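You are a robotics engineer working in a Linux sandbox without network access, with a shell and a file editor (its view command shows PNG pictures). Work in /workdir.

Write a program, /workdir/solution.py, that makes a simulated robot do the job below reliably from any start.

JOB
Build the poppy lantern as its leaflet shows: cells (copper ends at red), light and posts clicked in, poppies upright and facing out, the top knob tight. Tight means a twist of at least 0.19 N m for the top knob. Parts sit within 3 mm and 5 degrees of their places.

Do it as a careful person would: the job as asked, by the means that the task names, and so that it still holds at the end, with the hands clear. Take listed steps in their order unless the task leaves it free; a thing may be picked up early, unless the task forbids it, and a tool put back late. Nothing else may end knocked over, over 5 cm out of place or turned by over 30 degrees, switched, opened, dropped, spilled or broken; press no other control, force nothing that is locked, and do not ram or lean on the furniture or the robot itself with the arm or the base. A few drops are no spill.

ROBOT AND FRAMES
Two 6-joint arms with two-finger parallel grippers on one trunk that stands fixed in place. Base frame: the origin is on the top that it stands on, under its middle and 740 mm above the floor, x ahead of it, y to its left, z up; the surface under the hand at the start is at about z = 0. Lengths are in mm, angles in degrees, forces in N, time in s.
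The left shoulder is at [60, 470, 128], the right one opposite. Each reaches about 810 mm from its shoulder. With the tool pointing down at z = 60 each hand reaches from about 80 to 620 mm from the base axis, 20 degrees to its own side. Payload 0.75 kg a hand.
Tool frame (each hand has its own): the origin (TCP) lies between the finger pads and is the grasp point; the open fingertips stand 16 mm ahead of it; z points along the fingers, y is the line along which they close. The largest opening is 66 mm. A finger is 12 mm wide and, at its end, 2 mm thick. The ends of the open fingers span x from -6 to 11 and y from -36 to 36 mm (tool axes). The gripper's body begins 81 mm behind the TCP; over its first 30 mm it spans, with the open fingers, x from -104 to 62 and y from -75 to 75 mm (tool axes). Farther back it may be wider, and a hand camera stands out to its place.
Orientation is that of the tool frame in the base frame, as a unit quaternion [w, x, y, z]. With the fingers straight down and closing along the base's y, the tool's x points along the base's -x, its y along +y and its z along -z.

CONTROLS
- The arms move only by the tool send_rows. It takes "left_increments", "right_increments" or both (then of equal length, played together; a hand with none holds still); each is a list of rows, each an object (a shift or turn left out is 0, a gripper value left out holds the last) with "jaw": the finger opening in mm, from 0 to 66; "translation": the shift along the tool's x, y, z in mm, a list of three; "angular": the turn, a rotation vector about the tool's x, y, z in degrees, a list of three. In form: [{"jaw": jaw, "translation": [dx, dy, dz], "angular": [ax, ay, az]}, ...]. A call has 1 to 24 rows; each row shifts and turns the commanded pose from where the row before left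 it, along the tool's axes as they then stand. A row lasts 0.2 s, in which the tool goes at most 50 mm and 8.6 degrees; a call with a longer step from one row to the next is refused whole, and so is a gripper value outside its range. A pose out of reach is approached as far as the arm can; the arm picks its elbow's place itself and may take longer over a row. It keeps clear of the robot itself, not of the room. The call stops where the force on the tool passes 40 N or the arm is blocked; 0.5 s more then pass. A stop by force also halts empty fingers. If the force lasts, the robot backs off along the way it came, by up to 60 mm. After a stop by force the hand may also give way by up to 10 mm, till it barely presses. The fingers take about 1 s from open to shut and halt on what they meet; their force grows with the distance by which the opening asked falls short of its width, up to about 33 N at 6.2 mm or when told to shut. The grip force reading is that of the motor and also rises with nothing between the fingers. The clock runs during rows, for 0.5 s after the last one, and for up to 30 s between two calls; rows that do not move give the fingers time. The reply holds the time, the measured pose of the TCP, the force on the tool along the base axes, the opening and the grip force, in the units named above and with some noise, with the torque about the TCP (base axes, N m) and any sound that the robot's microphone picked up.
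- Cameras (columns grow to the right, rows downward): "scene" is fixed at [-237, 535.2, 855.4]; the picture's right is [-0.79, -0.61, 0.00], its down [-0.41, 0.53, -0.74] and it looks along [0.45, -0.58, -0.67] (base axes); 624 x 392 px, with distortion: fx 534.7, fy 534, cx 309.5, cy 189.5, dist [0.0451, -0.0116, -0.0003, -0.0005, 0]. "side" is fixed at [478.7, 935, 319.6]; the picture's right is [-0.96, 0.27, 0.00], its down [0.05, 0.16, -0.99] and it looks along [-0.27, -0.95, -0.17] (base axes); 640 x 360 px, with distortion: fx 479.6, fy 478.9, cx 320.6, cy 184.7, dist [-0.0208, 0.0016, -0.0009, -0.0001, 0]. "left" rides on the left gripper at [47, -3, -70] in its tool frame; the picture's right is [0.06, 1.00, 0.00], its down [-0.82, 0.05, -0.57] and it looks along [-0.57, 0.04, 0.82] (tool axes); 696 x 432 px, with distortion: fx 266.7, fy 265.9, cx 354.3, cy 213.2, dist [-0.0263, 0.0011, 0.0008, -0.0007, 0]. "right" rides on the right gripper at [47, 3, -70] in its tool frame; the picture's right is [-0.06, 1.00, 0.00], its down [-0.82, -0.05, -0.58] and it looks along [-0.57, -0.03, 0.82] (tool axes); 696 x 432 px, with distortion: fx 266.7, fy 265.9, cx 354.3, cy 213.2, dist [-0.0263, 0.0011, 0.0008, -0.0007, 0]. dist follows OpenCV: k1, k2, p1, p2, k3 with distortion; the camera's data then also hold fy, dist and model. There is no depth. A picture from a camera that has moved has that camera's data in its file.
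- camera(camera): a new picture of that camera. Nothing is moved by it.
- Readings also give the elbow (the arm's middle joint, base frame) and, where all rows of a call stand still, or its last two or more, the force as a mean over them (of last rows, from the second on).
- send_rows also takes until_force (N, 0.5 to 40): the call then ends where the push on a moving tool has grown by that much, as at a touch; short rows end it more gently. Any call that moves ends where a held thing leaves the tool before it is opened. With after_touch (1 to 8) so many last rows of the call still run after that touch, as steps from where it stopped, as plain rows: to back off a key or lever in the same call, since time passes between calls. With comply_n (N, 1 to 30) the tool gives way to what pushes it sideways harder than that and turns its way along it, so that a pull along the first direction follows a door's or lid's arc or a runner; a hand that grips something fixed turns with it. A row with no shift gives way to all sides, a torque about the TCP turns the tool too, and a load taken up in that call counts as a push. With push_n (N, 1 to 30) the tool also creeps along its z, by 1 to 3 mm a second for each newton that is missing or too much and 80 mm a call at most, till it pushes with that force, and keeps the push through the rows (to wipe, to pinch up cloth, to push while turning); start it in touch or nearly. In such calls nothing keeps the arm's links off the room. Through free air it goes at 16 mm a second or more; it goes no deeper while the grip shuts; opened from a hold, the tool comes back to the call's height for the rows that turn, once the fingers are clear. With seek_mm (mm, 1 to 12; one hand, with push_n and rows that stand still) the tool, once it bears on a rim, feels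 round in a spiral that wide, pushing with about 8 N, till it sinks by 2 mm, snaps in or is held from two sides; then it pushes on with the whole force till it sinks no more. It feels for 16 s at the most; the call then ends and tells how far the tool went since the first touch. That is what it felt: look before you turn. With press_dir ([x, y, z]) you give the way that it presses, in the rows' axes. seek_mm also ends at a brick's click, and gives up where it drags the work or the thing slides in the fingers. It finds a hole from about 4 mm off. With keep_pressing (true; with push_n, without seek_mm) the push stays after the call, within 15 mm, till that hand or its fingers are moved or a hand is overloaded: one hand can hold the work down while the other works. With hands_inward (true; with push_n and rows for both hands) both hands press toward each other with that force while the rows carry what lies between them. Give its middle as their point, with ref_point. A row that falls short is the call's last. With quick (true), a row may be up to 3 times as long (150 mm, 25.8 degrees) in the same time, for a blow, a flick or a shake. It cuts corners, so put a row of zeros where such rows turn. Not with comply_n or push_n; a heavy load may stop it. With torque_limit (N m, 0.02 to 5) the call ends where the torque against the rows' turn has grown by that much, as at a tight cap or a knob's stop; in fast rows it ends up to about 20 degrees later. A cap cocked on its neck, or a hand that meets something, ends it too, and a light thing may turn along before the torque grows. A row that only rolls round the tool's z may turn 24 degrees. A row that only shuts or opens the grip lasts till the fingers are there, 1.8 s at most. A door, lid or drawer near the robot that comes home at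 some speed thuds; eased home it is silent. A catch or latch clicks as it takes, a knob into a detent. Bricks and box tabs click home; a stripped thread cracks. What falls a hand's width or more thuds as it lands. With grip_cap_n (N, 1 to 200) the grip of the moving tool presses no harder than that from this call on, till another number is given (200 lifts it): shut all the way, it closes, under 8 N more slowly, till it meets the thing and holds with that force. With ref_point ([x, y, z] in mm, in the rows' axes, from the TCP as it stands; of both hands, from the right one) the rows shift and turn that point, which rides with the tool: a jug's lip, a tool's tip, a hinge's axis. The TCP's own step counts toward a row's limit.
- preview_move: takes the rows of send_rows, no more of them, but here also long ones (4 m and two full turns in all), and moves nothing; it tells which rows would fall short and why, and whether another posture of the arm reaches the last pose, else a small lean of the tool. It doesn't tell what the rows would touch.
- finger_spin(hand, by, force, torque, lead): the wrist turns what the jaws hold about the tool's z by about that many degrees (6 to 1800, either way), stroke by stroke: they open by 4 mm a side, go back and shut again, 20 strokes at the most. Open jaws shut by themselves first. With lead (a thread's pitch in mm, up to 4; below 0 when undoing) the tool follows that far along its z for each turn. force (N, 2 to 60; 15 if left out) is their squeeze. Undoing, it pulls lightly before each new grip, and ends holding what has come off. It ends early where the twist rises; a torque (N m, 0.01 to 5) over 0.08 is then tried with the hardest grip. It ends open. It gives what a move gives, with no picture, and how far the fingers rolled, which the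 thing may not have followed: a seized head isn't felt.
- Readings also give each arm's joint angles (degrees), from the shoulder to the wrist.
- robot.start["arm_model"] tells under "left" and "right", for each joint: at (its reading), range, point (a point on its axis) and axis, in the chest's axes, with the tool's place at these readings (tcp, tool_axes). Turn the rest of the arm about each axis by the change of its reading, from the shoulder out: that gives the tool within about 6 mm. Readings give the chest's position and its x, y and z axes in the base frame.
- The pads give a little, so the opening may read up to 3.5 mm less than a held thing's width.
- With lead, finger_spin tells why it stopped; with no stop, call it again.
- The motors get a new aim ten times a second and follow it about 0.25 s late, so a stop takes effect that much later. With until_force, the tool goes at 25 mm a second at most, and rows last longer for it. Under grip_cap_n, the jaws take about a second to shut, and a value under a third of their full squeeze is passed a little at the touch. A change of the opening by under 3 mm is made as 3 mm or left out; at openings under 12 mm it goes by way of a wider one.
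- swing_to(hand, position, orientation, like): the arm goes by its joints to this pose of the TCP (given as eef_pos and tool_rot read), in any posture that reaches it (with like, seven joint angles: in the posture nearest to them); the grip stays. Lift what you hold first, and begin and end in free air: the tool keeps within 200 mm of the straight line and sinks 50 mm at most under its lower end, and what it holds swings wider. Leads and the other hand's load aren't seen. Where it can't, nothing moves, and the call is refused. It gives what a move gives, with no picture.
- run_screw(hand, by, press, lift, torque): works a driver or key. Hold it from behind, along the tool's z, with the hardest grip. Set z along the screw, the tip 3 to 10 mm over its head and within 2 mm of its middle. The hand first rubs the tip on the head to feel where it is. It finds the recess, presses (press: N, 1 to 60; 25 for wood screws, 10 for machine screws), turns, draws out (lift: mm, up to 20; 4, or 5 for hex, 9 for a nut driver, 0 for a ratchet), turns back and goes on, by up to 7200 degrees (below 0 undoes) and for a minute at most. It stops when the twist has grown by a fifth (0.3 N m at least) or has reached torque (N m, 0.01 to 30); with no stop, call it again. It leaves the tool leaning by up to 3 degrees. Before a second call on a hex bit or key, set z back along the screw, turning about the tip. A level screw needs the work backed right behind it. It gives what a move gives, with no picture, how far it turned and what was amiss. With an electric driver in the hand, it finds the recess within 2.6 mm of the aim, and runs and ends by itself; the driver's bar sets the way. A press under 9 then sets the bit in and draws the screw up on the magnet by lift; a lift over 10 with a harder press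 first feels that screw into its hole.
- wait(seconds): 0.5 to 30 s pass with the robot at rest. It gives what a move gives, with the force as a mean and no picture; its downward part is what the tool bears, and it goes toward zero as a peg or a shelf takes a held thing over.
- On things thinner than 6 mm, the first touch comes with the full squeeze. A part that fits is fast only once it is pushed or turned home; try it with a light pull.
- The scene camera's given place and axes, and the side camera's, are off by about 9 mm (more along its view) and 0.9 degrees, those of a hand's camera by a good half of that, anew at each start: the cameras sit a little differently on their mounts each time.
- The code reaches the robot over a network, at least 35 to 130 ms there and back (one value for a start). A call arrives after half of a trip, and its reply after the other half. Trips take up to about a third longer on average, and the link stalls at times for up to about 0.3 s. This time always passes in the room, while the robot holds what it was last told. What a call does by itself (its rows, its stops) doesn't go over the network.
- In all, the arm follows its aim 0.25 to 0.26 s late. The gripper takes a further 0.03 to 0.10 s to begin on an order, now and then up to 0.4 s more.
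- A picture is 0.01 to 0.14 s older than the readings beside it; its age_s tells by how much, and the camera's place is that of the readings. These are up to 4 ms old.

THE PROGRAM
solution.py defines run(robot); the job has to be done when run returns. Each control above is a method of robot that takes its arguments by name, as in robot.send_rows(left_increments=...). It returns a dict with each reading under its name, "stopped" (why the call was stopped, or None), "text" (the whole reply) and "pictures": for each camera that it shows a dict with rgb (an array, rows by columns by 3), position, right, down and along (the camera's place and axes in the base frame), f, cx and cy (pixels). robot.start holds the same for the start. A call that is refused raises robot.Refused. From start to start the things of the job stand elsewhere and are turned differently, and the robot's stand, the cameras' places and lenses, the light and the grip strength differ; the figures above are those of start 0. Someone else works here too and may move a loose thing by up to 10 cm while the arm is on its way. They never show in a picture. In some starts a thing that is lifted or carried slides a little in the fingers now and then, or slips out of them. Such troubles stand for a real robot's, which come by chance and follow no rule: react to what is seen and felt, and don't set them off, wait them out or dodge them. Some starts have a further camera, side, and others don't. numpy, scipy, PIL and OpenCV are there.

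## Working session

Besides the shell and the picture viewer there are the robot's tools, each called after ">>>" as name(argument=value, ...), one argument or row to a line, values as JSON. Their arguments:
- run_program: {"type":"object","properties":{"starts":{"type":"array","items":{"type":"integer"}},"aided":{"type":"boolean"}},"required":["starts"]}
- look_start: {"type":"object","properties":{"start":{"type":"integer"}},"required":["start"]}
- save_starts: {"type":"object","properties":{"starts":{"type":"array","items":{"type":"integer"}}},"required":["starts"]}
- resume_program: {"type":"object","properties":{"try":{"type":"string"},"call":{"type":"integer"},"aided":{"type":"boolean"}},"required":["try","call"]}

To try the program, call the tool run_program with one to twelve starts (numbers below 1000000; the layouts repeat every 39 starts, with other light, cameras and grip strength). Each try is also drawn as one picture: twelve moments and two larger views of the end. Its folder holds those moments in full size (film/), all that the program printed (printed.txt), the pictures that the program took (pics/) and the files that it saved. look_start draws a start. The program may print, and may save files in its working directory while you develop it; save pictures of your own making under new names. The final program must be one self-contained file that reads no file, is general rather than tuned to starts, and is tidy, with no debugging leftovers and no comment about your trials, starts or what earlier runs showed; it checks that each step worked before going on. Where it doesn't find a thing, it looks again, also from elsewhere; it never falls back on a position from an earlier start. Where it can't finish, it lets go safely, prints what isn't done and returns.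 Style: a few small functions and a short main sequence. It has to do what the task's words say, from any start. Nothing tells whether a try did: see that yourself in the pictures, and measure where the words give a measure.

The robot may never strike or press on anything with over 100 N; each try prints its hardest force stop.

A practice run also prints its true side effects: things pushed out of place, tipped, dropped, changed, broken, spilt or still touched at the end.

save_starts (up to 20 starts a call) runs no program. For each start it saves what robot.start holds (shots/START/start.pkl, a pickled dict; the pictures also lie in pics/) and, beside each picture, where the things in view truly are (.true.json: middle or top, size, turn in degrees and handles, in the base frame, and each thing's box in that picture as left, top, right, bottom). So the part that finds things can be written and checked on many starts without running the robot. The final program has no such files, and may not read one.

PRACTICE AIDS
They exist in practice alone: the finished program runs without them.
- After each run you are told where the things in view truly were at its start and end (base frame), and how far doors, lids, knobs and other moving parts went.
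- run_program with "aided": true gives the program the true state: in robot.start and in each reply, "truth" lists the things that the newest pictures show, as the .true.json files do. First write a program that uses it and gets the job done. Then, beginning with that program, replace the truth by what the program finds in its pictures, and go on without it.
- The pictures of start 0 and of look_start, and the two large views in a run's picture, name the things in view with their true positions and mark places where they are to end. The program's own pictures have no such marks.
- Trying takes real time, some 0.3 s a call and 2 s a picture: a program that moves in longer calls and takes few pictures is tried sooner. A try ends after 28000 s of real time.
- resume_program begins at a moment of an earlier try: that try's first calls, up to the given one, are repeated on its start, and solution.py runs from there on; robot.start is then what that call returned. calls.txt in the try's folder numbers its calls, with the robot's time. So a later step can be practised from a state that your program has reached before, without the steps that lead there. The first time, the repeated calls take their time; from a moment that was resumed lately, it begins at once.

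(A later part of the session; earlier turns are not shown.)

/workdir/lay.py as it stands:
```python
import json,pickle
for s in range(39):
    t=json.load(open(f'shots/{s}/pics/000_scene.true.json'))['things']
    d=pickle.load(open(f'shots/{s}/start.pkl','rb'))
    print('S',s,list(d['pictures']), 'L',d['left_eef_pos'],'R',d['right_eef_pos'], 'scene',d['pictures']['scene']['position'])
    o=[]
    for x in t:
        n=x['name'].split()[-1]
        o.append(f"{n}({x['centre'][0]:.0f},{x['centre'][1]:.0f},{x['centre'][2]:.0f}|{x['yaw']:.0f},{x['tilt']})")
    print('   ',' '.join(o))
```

```bash
cd /workdir; ls runs/004_start0 runs/004_start0/*/; cat runs/004_start0/calls.txt | head -40; head -c 3000 runs/004_start0/printed.txt; grep -E "^\[|refused|right_eef|right_tool|right_joint" runs/004_start0/printed.txt | cut -c1-200
```

```text
runs/004_start0:
calls.txt
film
film.png
pics
printed.txt
solution.py

runs/004_start0/film/:
00_0s.png
01_0s.png
02_5s.png
03_5s.png
04_5s.png
05_11s.png
06_11s.png
07_17s.png
08_17s.png
09_17s.png
10_20s.png
11_20s.png

runs/004_start0/pics/:
000_left.json
000_left.png
000_right.json
000_right.png
000_scene.json
000_scene.png
000_side.json
000_side.png
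002_right.json
002_right.png
004_right.json
004_right.png
006_right.json
006_right.png
009_right.json
009_right.png
011_right.json
011_right.png
013_right.json
013_right.png
015_right.json
015_right.png
018_right.json
018_right.png
020_right.json
020_right.png
022_right.json
022_right.png
024_right.json
024_right.png
027_right.json
027_right.png
029_right.json
029_right.png
031_right.json
031_right.png
1 1.4 s swing_to
2 1.5 s camera
3 2.4 s swing_to
4 2.5 s camera
5 4.0 s swing_to
6 4.1 s camera
7 5.2 s swing_to
8 5.3 s camera
9 6.7 s swing_to
10 6.8 s camera
11 8.7 s swing_to
12 8.8 s camera
13 10.0 s swing_to
14 10.1 s camera
15 11.4 s swing_to
16 11.5 s camera
17 12.6 s swing_to
18 12.7 s camera
19 14.2 s swing_to
20 14.3 s camera
21 15.6 s swing_to
22 15.7 s camera
23 16.9 s swing_to
24 17.0 s camera
25 18.5 s swing_to
26 18.6 s camera
27 20.1 s swing_to
28 20.2 s camera
['Refused', 'start']
dict_keys(['stopped', 'text', 'time_s', 'left_eef_pos', 'left_tool_rot', 'left_wrist_force', 'left_torque', 'left_width', 'left_gripper_force', 'left_joint angles', 'left_elbow', 'right_eef_pos', 'right_tool_rot', 'right_wrist_force', 'right_torque', 'right_width', 'right_gripper_force', 'right_joint angles', 'right_elbow', 'chest position', 'chest axes', 'truth', 'pictures', 'arm_model'])
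[{'name': 'lantern base', 'centre': [229.0, -102.0, 21.0], 'size': [124.0, 124.0, 41.0], 'yaw': -97.0, 'tilt': 0, 'foot_top_z': [0.0, 41.0]}, {'name': 'poppy pane', 'centre': [135.0, 119.0, 52.0], 'size': [82.0, 3.0, 92.0], 'yaw': -124.0, 'tilt': 3, 'foot_top_z': [6.0, 99.0]}, {'name': 'poppy pane', 'centre': [165.0, 98.0, 52.0], 'size': [82.0, 3.0, 92.0], 'yaw': -124.0, 'tilt': 3, 'foot_top_z': [6.0, 99.0]}, {'name': 'poppy pane', 'centre': [199.0, 75.0, 52.0], 'size': [82.0, 3.0, 92.0], 'yaw': -124.0, 'tilt': 3, 'foot_top_z': [6.0, 99.0]}, {'name': 'poppy pane', 'centre': [229.0, 55.0, 52.0], 'size': [82.0, 3.0, 92.0], 'yaw': -124.0, 'tilt': 3, 'foot_top_z': [6.0, 99.0]}, {'name': 'top frame', 'centre': [373.0, -337.0, 24.0], 'size': [112.0, 112.0, 48.0], 'yaw': -166.0, 'tilt': 0, 'foot_top_z': [0.0, 48.0]}, {'name': 'lantern roof', 'centre': [395.0, -104.0, 19.0], 'size': [122.0, 122.0, 37.0], 'yaw': -91.0, 'tilt': 0, 'foot_top_z': [0.0, 37.0]}, {'name': 'lantern cell', 'centre': [90.0, -111.0, 7.0], 'size': [50.0, 14.0, 14.0], 'yaw': 85.0, 'tilt': 0, 'foot_top_z': [0.0, 14.0]}, {'name': 'lantern cell', 'centre': [129.0, -312.0, 13.0], 'size': [50.0, 14.0, 14.0], 'yaw': 145.0, 'tilt': 9, 'foot_top_z': [5.0, 21.0]}, {'name': 'light stick', 'centre': [408.0, -213.0, 10.0], 'size': [21.0, 21.0, 72.0], 'yaw': -140.0, 'tilt': 92, 'foot_top_z': [-2.0, 22.0]}, {'name': 'grooved post', 'centre': [238.0, -260.0, 65.0], 'size': [16.0, 16.0, 115.0], 'yaw': -90.0, 'tilt': 0, 'foot_top_z': [7.0, 122.0]}, {'name': 'grooved post', 'centre': [238.0, -299.0, 65.0], 'size': [16.0, 16.0, 115.0], 'yaw': -90.0, 'tilt': 0, 'foot_top_z': [7.0, 122.0]}, {'name': 'grooved post', 'centre': [237.0, -338.0, 65.0], 'size': [16.0, 16.0, 115.0], 'yaw': -90.0, 'tilt': 0, 'foot_top_z': [7.0, 122.0]},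 {'name': 'grooved post', 'centre': [237.0, -377.0, 65.0], 'size': [16.0, 16.0, 115.0], 'yaw': -90.0, 'tilt': 0, 'foot_top_z': [7.0, 122.0]}, {'name': 'top knob', 'centre': [374.0, 98.0, 15.0], 'size': [26.0, 26.0, 30.0], 'yaw': 141.0, 'tilt': 0, 'foot_top_z': [0.0, 30.0]}, {'name': 'spacer sleeve', 'centre': [360.0, 456.0, 26.0], 'size': [14.0, 14.0, 40.0], 'yaw': 90.0, 'tilt': 0, 'foot_top_z': [6.0, 46.0]}]
[400, -200, 260] 0 30 time_s: 1.4
left_eef_pos: [396.6, 470.3, 290.0]
left_tool_rot: [-0.008, 0.002, 1.0, 0.001]
left_wrist_force: [-3.1, 0.1, -3.3]
left_torque: [0.02, -0.33, 0.01]
left_width: 66.0
left_gripper_force: 0.0
left_joint angles: [0.0, -2.6, 0.0, 81.2, -0.1, 102.4, -0.2]
left_elbow: [106.1, 470.1, 430.1]
right_eef_pos: [396.9, -202.3, 252.1]
right_tool_rot: ['Refused', 'start']
dict_keys(['stopped', 'text', 'time_s', 'left_eef_pos', 'left_tool_rot', 'left_wrist_force', 'left_torque', 'left_width', 'left_gripper_force', 'left_joint angles', 'left_elbow', 'right_eef_pos', 'rig
[{'name': 'lantern base', 'centre': [229.0, -102.0, 21.0], 'size': [124.0, 124.0, 41.0], 'yaw': -97.0, 'tilt': 0, 'foot_top_z': [0.0, 41.0]}, {'name': 'poppy pane', 'centre': [135.0, 119.0, 52.0], 'si
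[400, -200, 260] 0 30 time_s: 1.4
right_eef_pos: [396.9, -202.3, 252.1]
right_tool_rot: [0.248, -0.001, 0.969, -0.008]
right_joint angles: [48.3, 0.5, 0.0, 89.5, -22.7, 72.0, 51.8]
[440, -200, 230] 0 30 time_s: 2.4
right_eef_pos: [436.5, -202.9, 222.5]
right_tool_rot: [0.25, 0.001, 0.968, -0.009]
right_joint angles: [44.0, 5.9, 0.0, 88.4, -22.3, 66.4, 49.6]
[440, -60, 230] 0 30 time_s: 4.0
right_eef_pos: [438.3, -60.5, 221.3]
right_tool_rot: [0.25, -0.003, 0.968, -0.006]
right_joint angles: [55.6, 29.8, 0.0, 53.1, -24.3, 81.1, 55.6]
[440, -60, 170] 0 30 time_s: 5.2
right_eef_pos: [439.4, -59.8, 159.6]
right_tool_rot: [0.25, -0.001, 0.968, -0.009]
right_joint angles: [55.6, 30.1, 0.0, 64.4, -25.6, 70.9, 60.8]
[440, -200, 170] 0 30 time_s: 6.7
right_eef_pos: [440.3, -199.0, 156.6]
right_tool_rot: [0.246, 0.0, 0.969, -0.012]
right_joint angles: [44.0, 9.4, 0.0, 96.5, -24.7, 56.2, 54.6]
[300, -100, 200] 0 -30 time_s: 8.7
right_eef_pos: [300.3, -101.5, 193.2]
right_tool_rot: [-0.261, 0.003, 0.965, -0.007]
right_joint angles: [47.4, 30.6, 0.0, 57.5, 23.2, 112.3, 52.7]
[280, -100, 110] 0 -30 time_s: 10.0
right_eef_pos: [280.2, -101.1, 100.9]
right_tool_rot: [-0.267, 0.004, 0.964, -0.009]
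right_joint angles: [49.1, 30.8, 0.0, 75.3, 22.3, 95.7, 47.4]
[250, -100, 110] 0 0 time_s: 11.4
right_eef_pos: [249.3, -101.2, 97.5]
right_tool_rot: [-0.011, -0.001, 1.0, -0.015]
right_joint angles: [62.7, 16.0, 0.0, 94.0, 0.3, 72.1, 62.4]
[250, -100, 200] 0 0 time_s: 12.6
right_eef_pos: [249.5, -100.3, 183.7]
right_tool_rot: [-0.01, -0.001, 1.0, -0.017]
right_joint angles: [62.8, 12.8, 0.0, 81.8, 0.2, 87.7, 62.5]
[250, -320, 200] 0 -30 time_s: 14.2
right_eef_pos: [252.5, -318.4, 194.4]
right_tool_rot: [-0.264, 0.002, 0.965, -0.006]
right_joint angles: [27.6, -3.9, 0.0, 106.4, 13.5, 105.0, 28.1]
[400, -320, 120] 0 -20 time_s: 15.6
right_eef_pos: [394.9, -321.2, 115.7]
right_tool_rot: [-0.184, 0.001, 0.983, -0.004]
right_joint angles: [20.3, 17.9, 0.0, 90.2, 6.8, 92.0, 19.4]
[420, -200, 100] 0 -20 time_s: 16.9
right_eef_pos: [417.4, -201.3, 93.7]
right_tool_rot: [-0.179, -0.003, 0.984, -0.005]
right_joint angles: [32.4, 33.2, 0.0, 69.6, 10.3, 95.2, 31.3]
[420, -100, 120] 0 -20 time_s: 18.5
right_eef_pos: [419.7, -101.2, 112.3]
right_tool_rot: [-0.179, 0.001, 0.984, -0.005]
right_joint angles: [40.8, 50.1, 0.0, 35.1, 13.8, 110.4, 43.9]
[200, 50, 200] 30 0 time_s: 20.1
right_eef_pos: [197.0, 51.2, 176.4]
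right_tool_rot: [-0.014, -0.262, 0.965, -0.022]
right_joint angles: [75.2, 48.5, 0.0, 23.3, 0.2, 111.1, 44.9]
```

View /workdir/runs/004_start0/film.png

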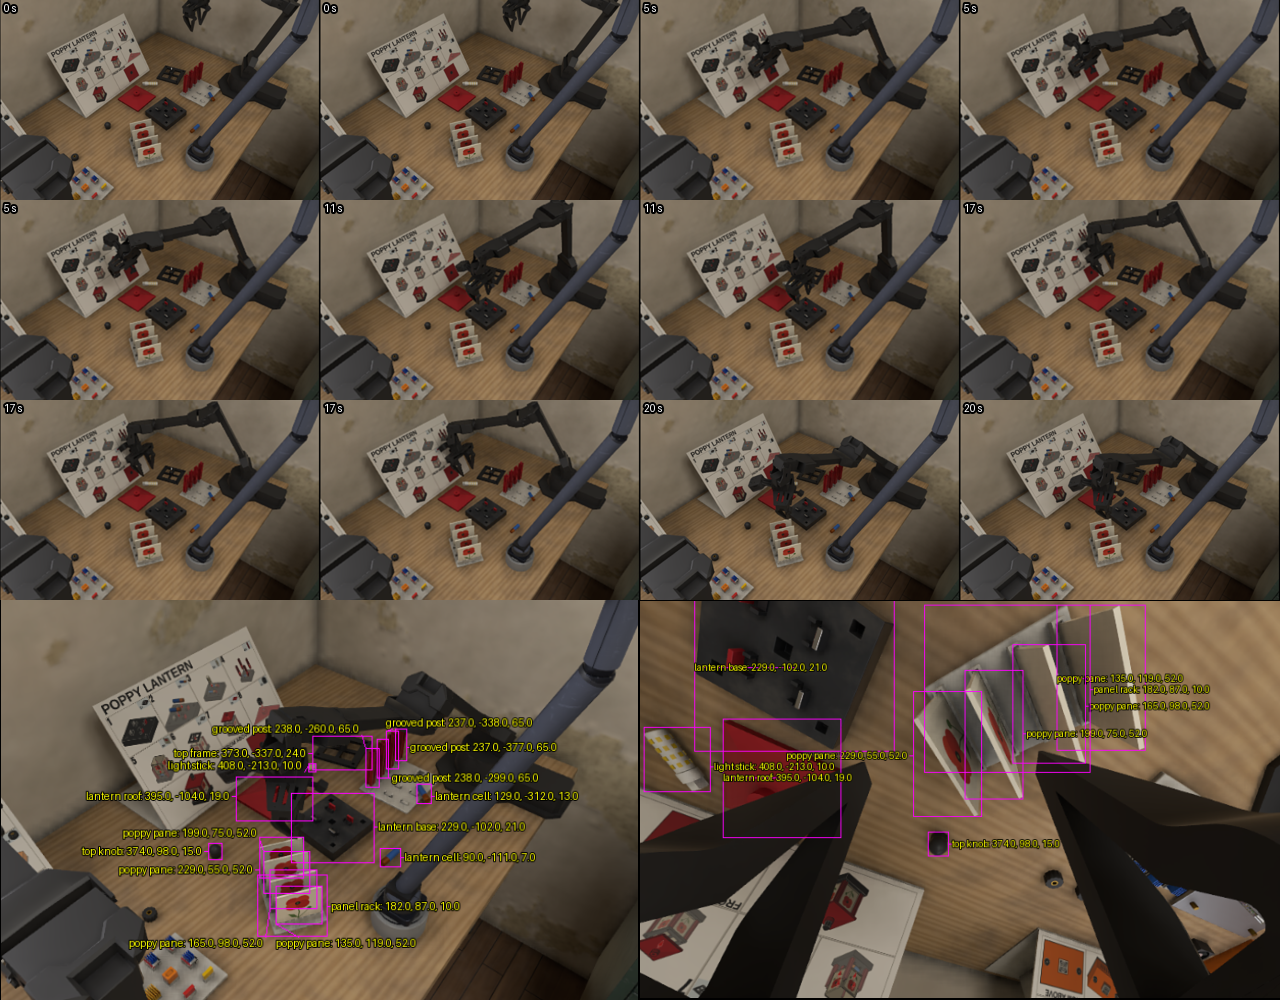

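```bash
cd /workdir; cat > mont.py <<'E'
import sys
from PIL import Image, ImageDraw
# usage: mont.py out cols scale rot files...
out,cols,scale,rot=sys.argv[1],int(sys.argv[2]),float(sys.argv[3]),int(sys.argv[4])
ims=[]
for f in sys.argv[5:]:
    im=Image.open(f).convert('RGB').rotate(rot)
    im=im.resize((int(im.width*scale),int(im.height*scale)),Image.LANCZOS)
    ImageDraw.Draw(im).text((3,3),f.split('/')[-1],fill=(255,255,0))
    ims.append(im)
w=max(i.width for i in ims);h=max(i.height for i in ims)
W=Image.new('RGB',(w*cols,h*((len(ims)+cols-1)//cols)))
for i,im in enumerate(ims): W.paste(im,((i%cols)*w,(i//cols)*h))
W.save(out)
E
P=runs/004_start0/pics; python3 mont.py v/a.png 2 1.4 180 $P/004_right.png $P/006_right.png $P/009_right.png $P/011_right.png
```

```text
(no output)
```

View /workdir/v/a.png

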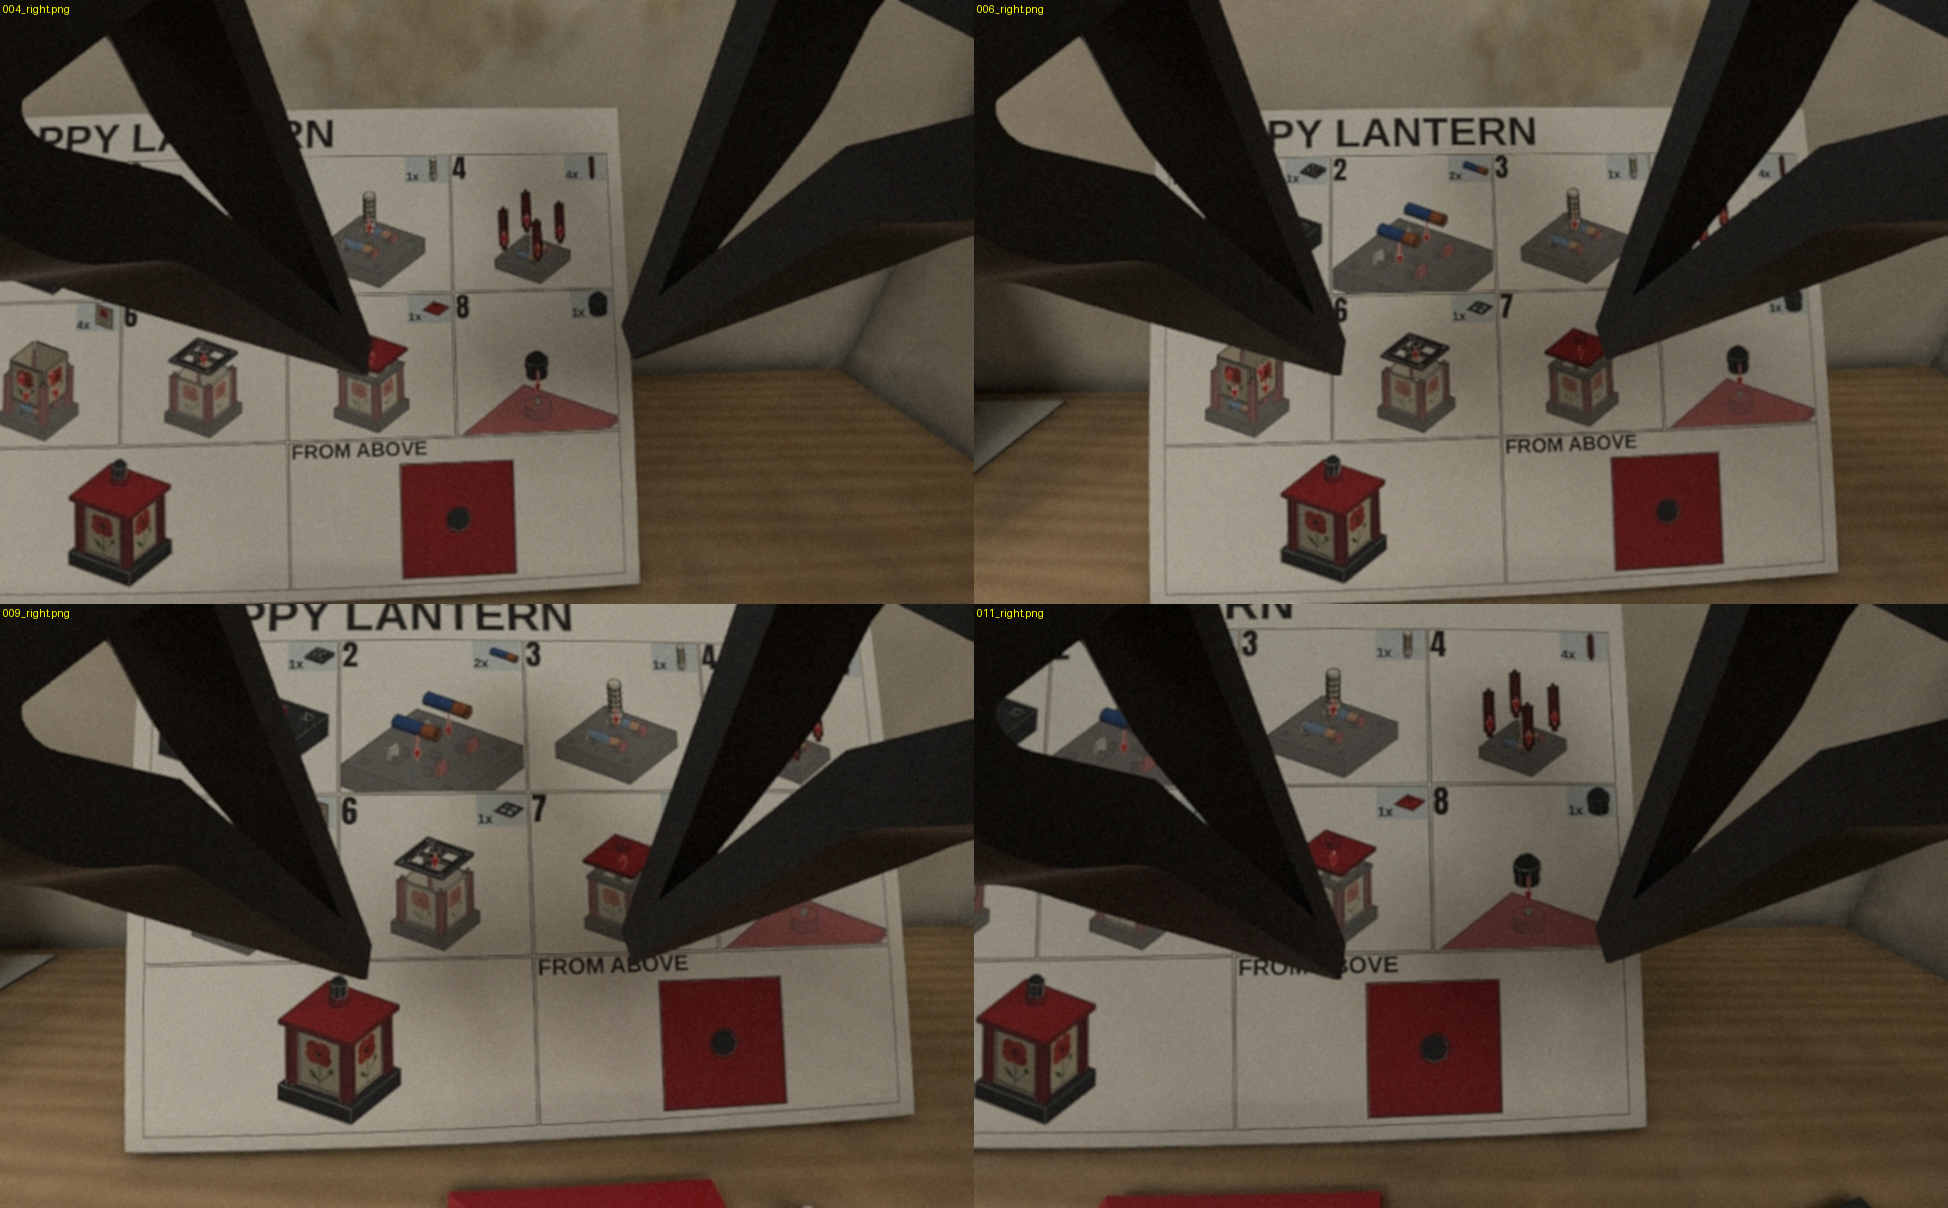

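```bash
cd /workdir; P=runs/004_start0/pics; python3 mont.py v/a.png 2 1.4 180 $P/013_right.png $P/015_right.png $P/018_right.png $P/020_right.png;  python3 mont.py v/b.png 2 1.4 180 $P/022_right.png $P/024_right.png $P/027_right.png $P/029_right.png
```

```text
(no output)
```

View /workdir/v/a.png

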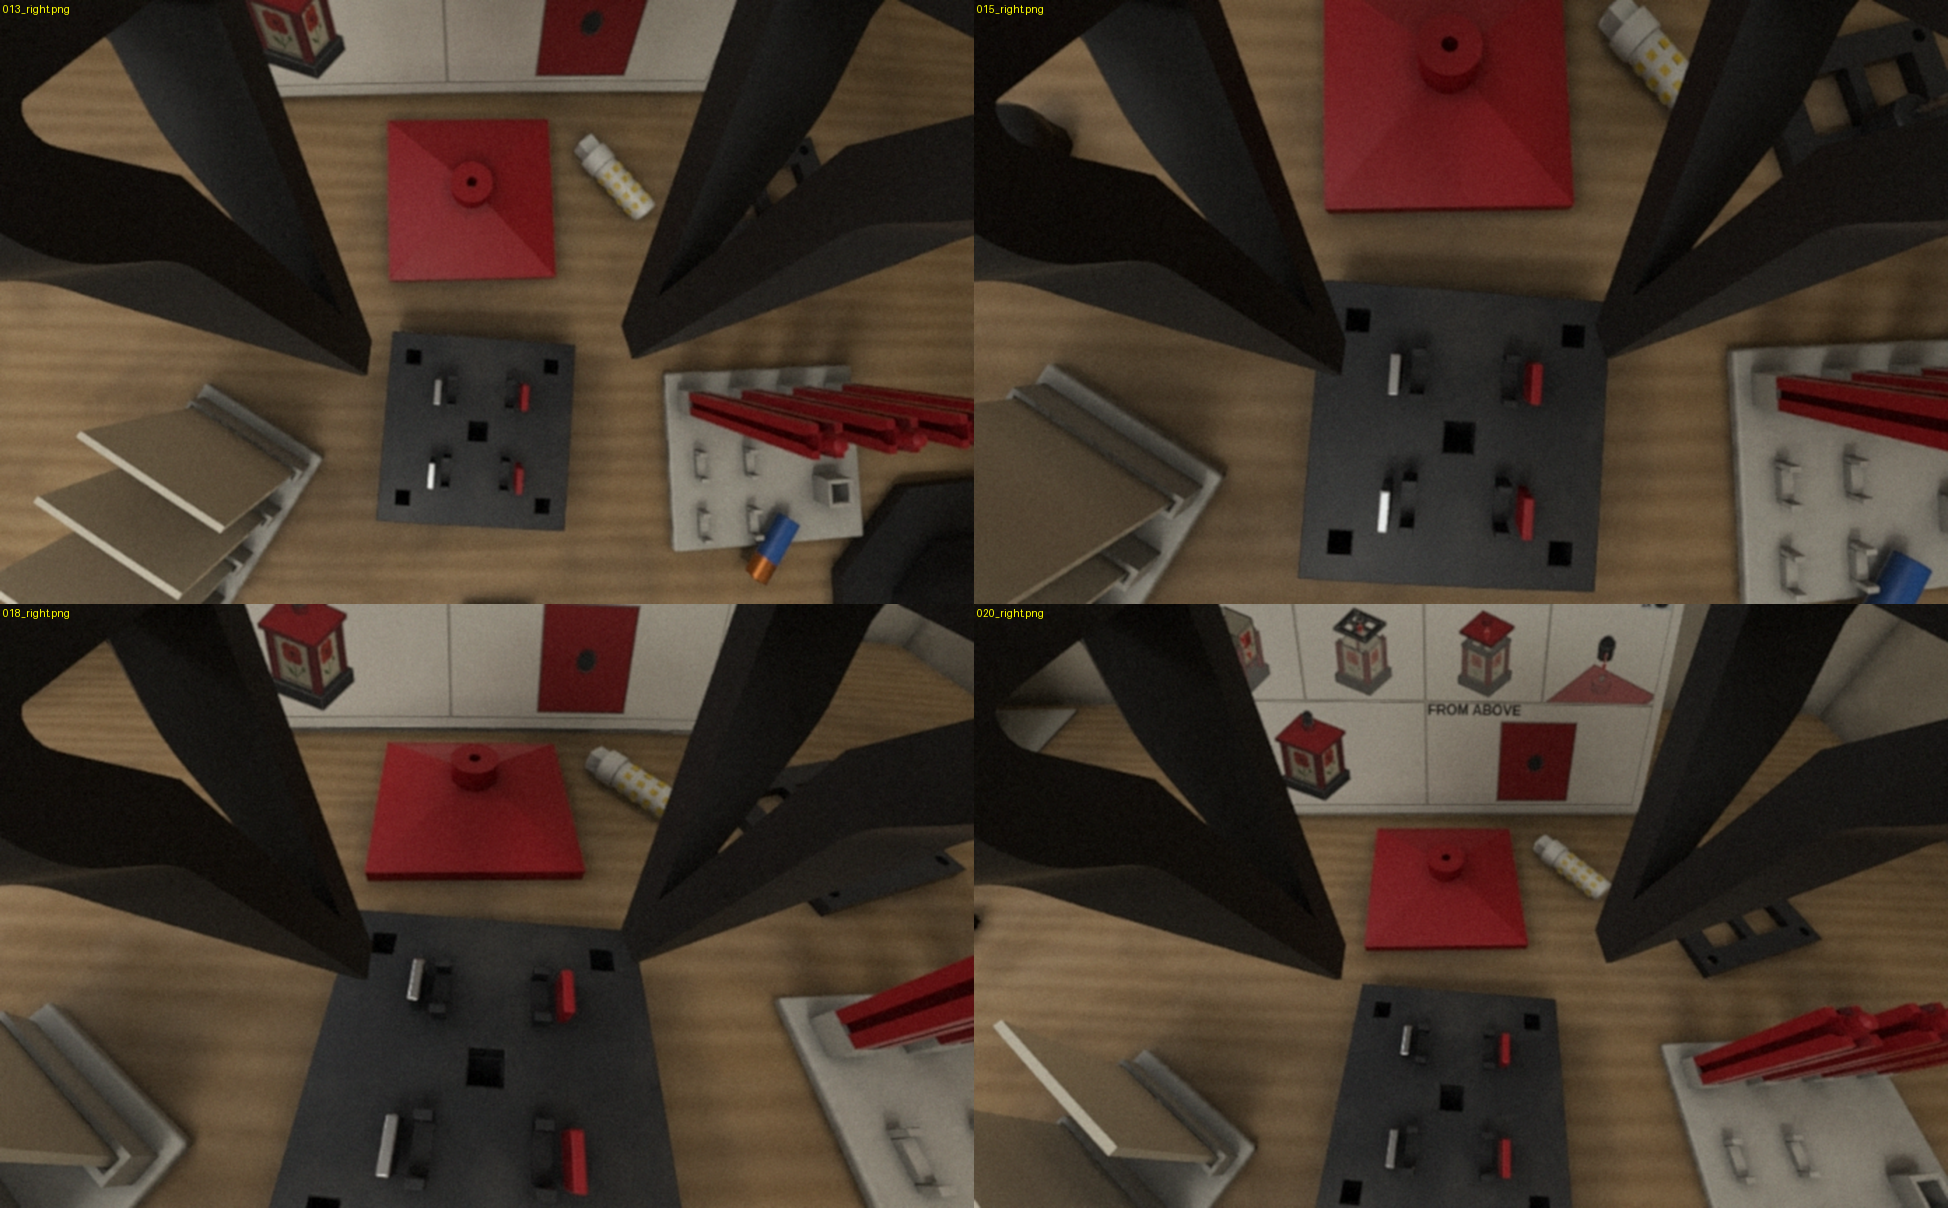

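View /workdir/v/b.png

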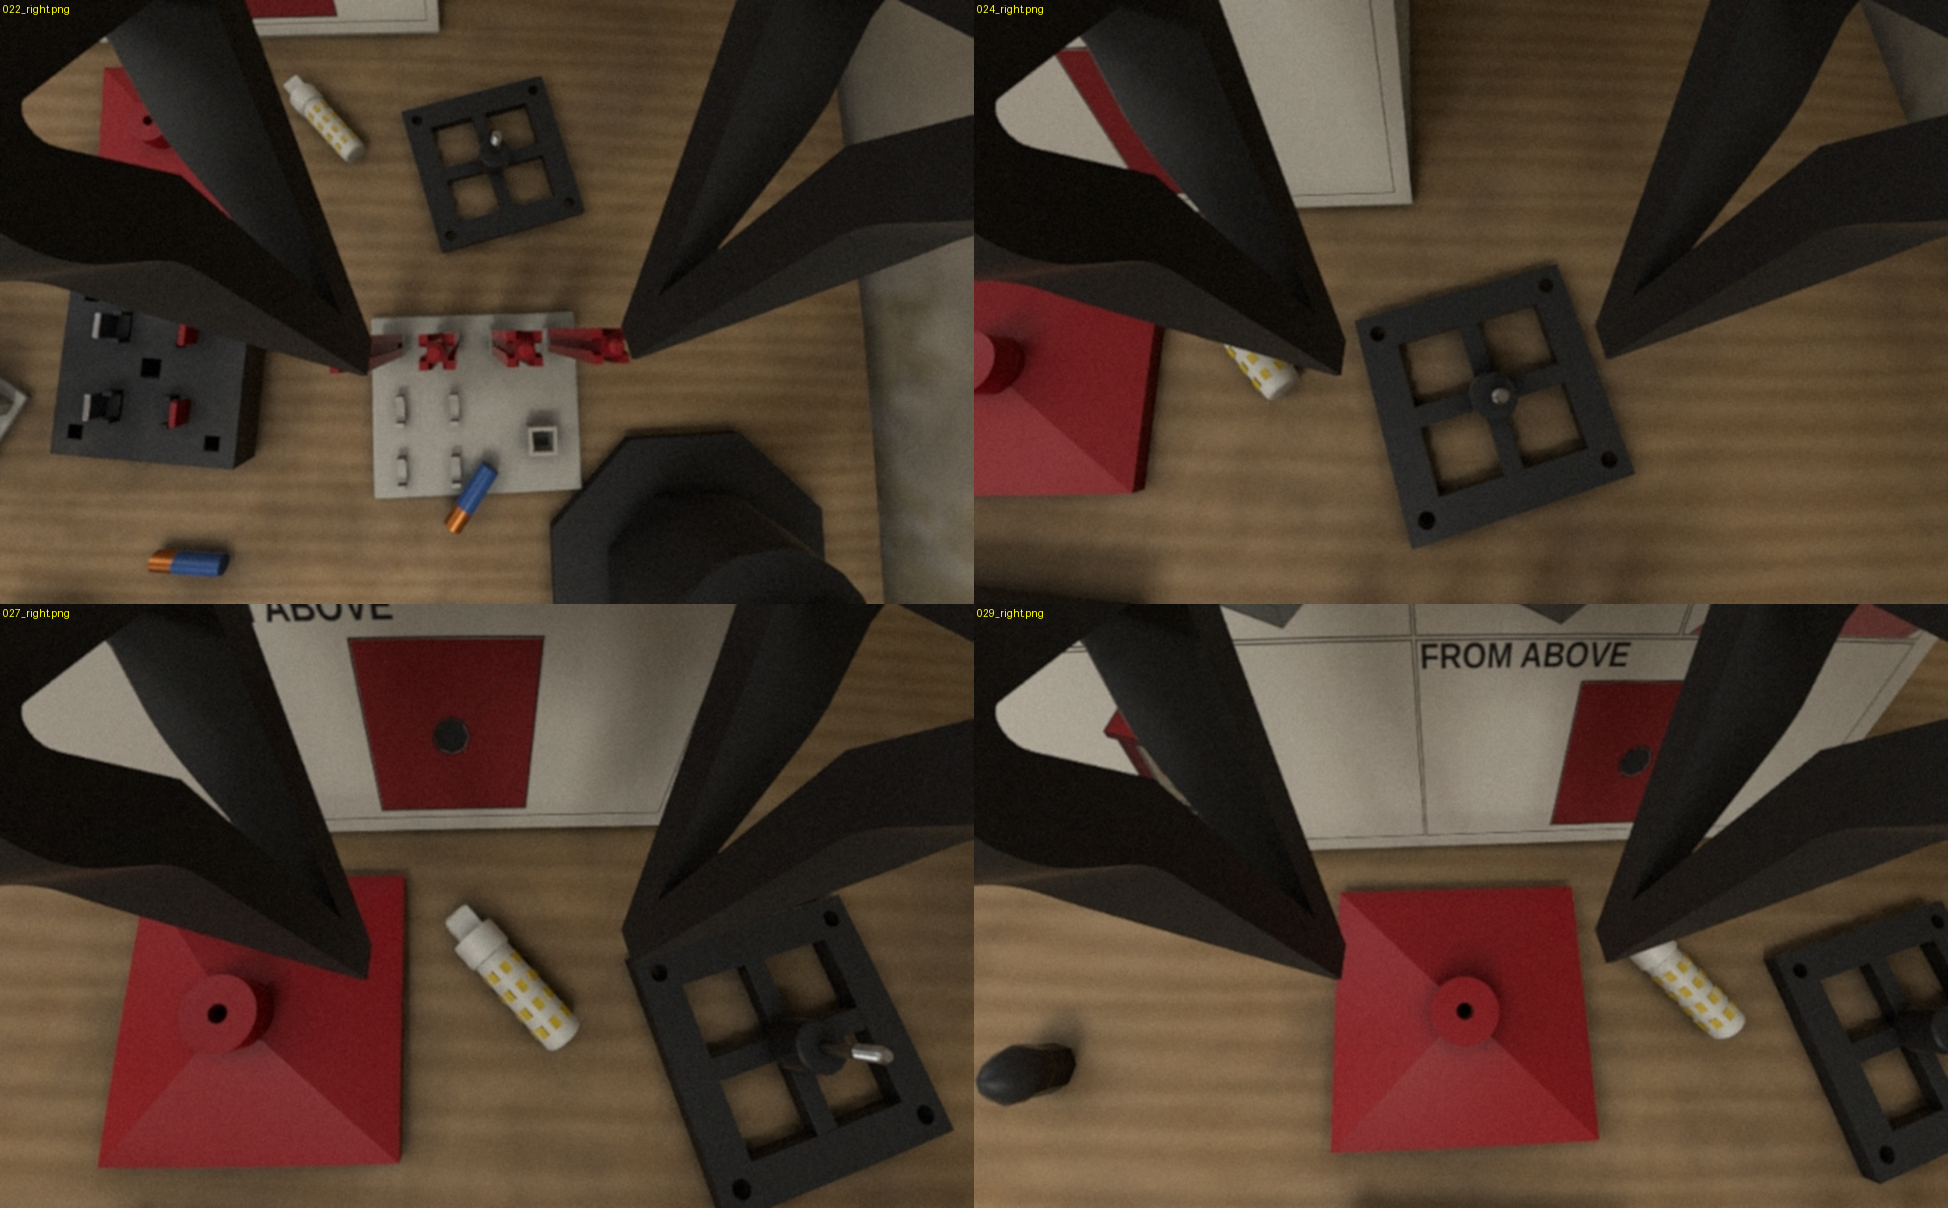

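```bash
cd /workdir
cat > solution.py <<'E'
import numpy as np, pickle
from scipy.spatial.transform import Rotation as Rot

DOWN = np.diag([-1.,1.,-1.])
def rot(axis,deg): return Rot.from_euler(axis,deg,degrees=True).as_matrix()
def quat(R):
    q=Rot.from_matrix(R).as_quat(); return [float(q[3]),float(q[0]),float(q[1]),float(q[2])]
def run(robot):
    log=[]
    def show(tag,r):
        log.append((tag,{k:v for k,v in r.items() if k!='pictures'}))
        print(tag,r['time_s'],r['right_eef_pos'],r['right_tool_rot'],r['right_wrist_force'],r['right_joint angles'],r['stopped'],list(r.get('pictures',{})))
    r=robot.swing_to(hand='right',position=[250,-100,200],orientation=quat(DOWN)); show('swing',r)
    def rows(tag,L,**k):
        r=robot.send_rows(right_increments=[{'translation':list(map(float,t))} for t in L],**k); show(tag,r); return r
    for i in range(3): r=rows('zero',[[0,0,0]])
    print(r['text'][-300:])
    show('wait',robot.wait(seconds=2))
    for i in range(12): rows('x+1',[[-1,0,0]])
    for i in range(12): rows('x-1',[[1,0,0]])
    for i in range(12): rows('y+1',[[0,1,0]])
    for i in range(12): rows('y-1',[[0,-1,0]])
    for i in range(12): rows('z+1',[[0,0,-1]])
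    for i in range(12): rows('z-1',[[0,0,1]])
    print(robot.preview_move(right_increments=[{'translation':[0,200,0]}]))
    pickle.dump(log,open('log.pkl','wb'))
E

```

```text
(no output)
```

>>> run_program(
  starts=[0],
)

```text
start 0: the program ran to its end; ended at 65 s after 78 calls; force stops 0; side effects: none; picture: runs/005_start0/film.png
truly, at the start (base frame, mm): lantern base middle [229.0, -102.0, 21.0], turned -97.0 degrees; poppy pane middle [135.0, 119.0, 52.0], turned -124.0 degrees; poppy pane middle [165.0, 98.0, 52.0], turned -124.0 degrees; poppy pane middle [199.0, 75.0, 52.0], turned -124.0 degrees; poppy pane middle [229.0, 55.0, 52.0], turned -124.0 degrees; top frame middle [373.0, -337.0, 24.0], turned -166.0 degrees; lantern roof middle [395.0, -104.0, 19.0], turned -91.0 degrees; lantern cell middle [90.0, -111.0, 7.0], turned 85.0 degrees; lantern cell middle [129.0, -312.0, 13.0], turned 145.0 degrees; light stick middle [408.0, -213.0, 10.0], turned -140.0 degrees; grooved post middle [238.0, -260.0, 65.0], turned -90.0 degrees; grooved post middle [238.0, -299.0, 65.0], turned -90.0 degrees; grooved post middle [237.0, -338.0, 65.0], turned -90.0 degrees; grooved post middle [237.0, -377.0, 65.0], turned -90.0 degrees; top knob middle [374.0, 98.0, 15.0], turned 141.0 degrees; spacer sleeve middle [360.0, 456.0, 26.0], turned 90.0 degrees
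truly, at the end (base frame, mm): lantern base middle [229.0, -102.0, 21.0], turned -97.0 degrees; poppy pane middle [135.0, 119.0, 52.0], turned -124.0 degrees; poppy pane middle [165.0, 98.0, 52.0], turned -124.0 degrees; poppy pane middle [199.0, 75.0, 52.0], turned -124.0 degrees; poppy pane middle [229.0, 55.0, 52.0], turned -124.0 degrees; top frame middle [373.0, -337.0, 24.0], turned -166.0 degrees; lantern roof middle [395.0, -104.0, 19.0], turned -91.0 degrees; lantern cell middle [90.0, -111.0, 7.0], turned 85.0 degrees; lantern cell middle [129.0, -312.0, 13.0], turned 145.0 degrees; light stick middle [408.0, -213.0, 10.0], turned -140.0 degrees; grooved post middle [238.0, -260.0, 65.0], turned -90.0 degrees; grooved post middle [238.0, -299.0, 65.0], turned -90.0 degrees; grooved post middle [237.0, -338.0, 65.0], turned -90.0 degrees; grooved post middle [237.0, -377.0, 65.0], turned -90.0 degrees; top knob middle [374.0, 98.0, 15.0], turned 141.0 degrees; spacer sleeve middle [360.0, 456.0, 26.0], turned 90.0 degrees
ne []
z+1 52.4 [249.2, -100.3, 193.6] [-0.009, 0.0, 1.0, -0.017] [0.5, 0.2, -6.3] [62.9, 12.6, 0.0, 80.3, 0.1, 89.4, 62.8] None []
z+1 53.2 [249.3, -100.2, 194.7] [-0.009, 0.0, 1.0, -0.017] [-1.0, 0.9, -7.0] [62.9, 12.5, 0.0, 80.1, 0.1, 89.6, 62.8] None []
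z+1 54.0 [249.4, -100.3, 195.9] [-0.009, 0.0, 1.0, -0.017] [-0.1, 0.5, -6.6] [62.9, 12.5, 0.0, 79.9, 0.1, 89.8, 62.8] None []
z+1 54.8 [249.6, -100.2, 197.3] [-0.009, 0.0, 1.0, -0.016] [0.4, 0.7, -6.8] [62.9, 12.5, 0.0, 79.6, 0.1, 90.0, 62.8] None []
z-1 55.6 [249.6, -100.1, 197.6] [-0.009, 0.0, 1.0, -0.016] [0.8, 2.5, -3.3] [62.8, 12.5, 0.0, 79.6, 0.1, 90.0, 62.8] None []
z-1 56.4 [249.6, -100.1, 197.8] [-0.009, 0.0, 1.0, -0.016] [1.0, 4.4, -1.3] [62.8, 12.5, 0.0, 79.6, 0.1, 90.0, 62.8] None []
z-1 57.2 [249.3, -100.0, 197.8] [-0.009, 0.0, 1.0, -0.016] [1.9, 7.1, 2.0] [62.8, 12.5, 0.0, 79.6, 0.1, 90.0, 62.8] None []
z-1 58.0 [249.5, -99.6, 197.9] [-0.008, 0.0, 1.0, -0.014] [4.7, 9.0, 3.1] [62.8, 12.4, 0.0, 79.6, 0.1, 89.8, 62.8] None []
z-1 58.8 [250.3, -98.8, 197.9] [-0.007, 0.0, 1.0, -0.012] [4.5, 9.7, 3.6] [62.8, 12.4, 0.0, 79.6, 0.1, 89.5, 62.8] None []
z-1 59.6 [250.1, -99.3, 196.2] [-0.007, 0.0, 1.0, -0.013] [4.5, 10.5, 3.7] [62.8, 12.4, 0.0, 79.9, 0.1, 89.3, 62.8] None []
z-1 60.4 [249.9, -99.4, 195.0] [-0.007, 0.0, 1.0, -0.013] [4.8, 10.7, 4.5] [62.8, 12.4, 0.0, 80.2, 0.1, 89.1, 62.8] None []
z-1 61.2 [249.8, -99.2, 194.5] [-0.007, 0.0, 1.0, -0.012] [4.0, 10.6, 3.3] [62.8, 12.4, 0.0, 80.3, 0.1, 88.9, 62.8] None []
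z-1 62.0 [249.9, -99.5, 193.7] [-0.007, 0.0, 1.0, -0.012] [4.6, 10.1, 3.8] [62.8, 12.4, 0.0, 80.5, 0.1, 88.8, 62.8] None []
z-1 62.8 [249.9, -99.8, 192.3] [-0.007, 0.0, 1.0, -0.013] [5.4, 10.9, 3.5] [62.8, 12.4, 0.0, 80.8, 0.1, 88.6, 62.8] None []
z-1 63.6 [249.9, -99.9, 191.4] [-0.007, 0.0, 1.0, -0.012] [5.9, 10.6, 4.2] [62.8, 12.3, 0.0, 80.9, 0.1, 88.4, 62.8] None []
z-1 64.4 [249.7, -99.6, 190.4] [-0.007, 0.0, 1.0, -0.012] [4.6, 10.8, 4.6] [62.8, 12.3, 0.0, 81.1, 0.1, 88.2, 62.8] None []
{'stopped': None, 'text': 'right hand would fall short: row 1 (row 1: the arm is stretched; short by 63.0 mm and 0.0 degrees; no clear posture reaches the last pose from here; it does with the tool turned by [30.0, 0.0, 0.0] degrees about the base axes)', 'right hand would fall short': 'row 1 (row 1: the arm is stretched; short by 63.0 mm and 0.0 degrees; no clear posture reaches the last pose from here; it does with the tool turned by [30.0, 0.0, 0.0] degrees about the base axes)', 'pictures': {}}
```

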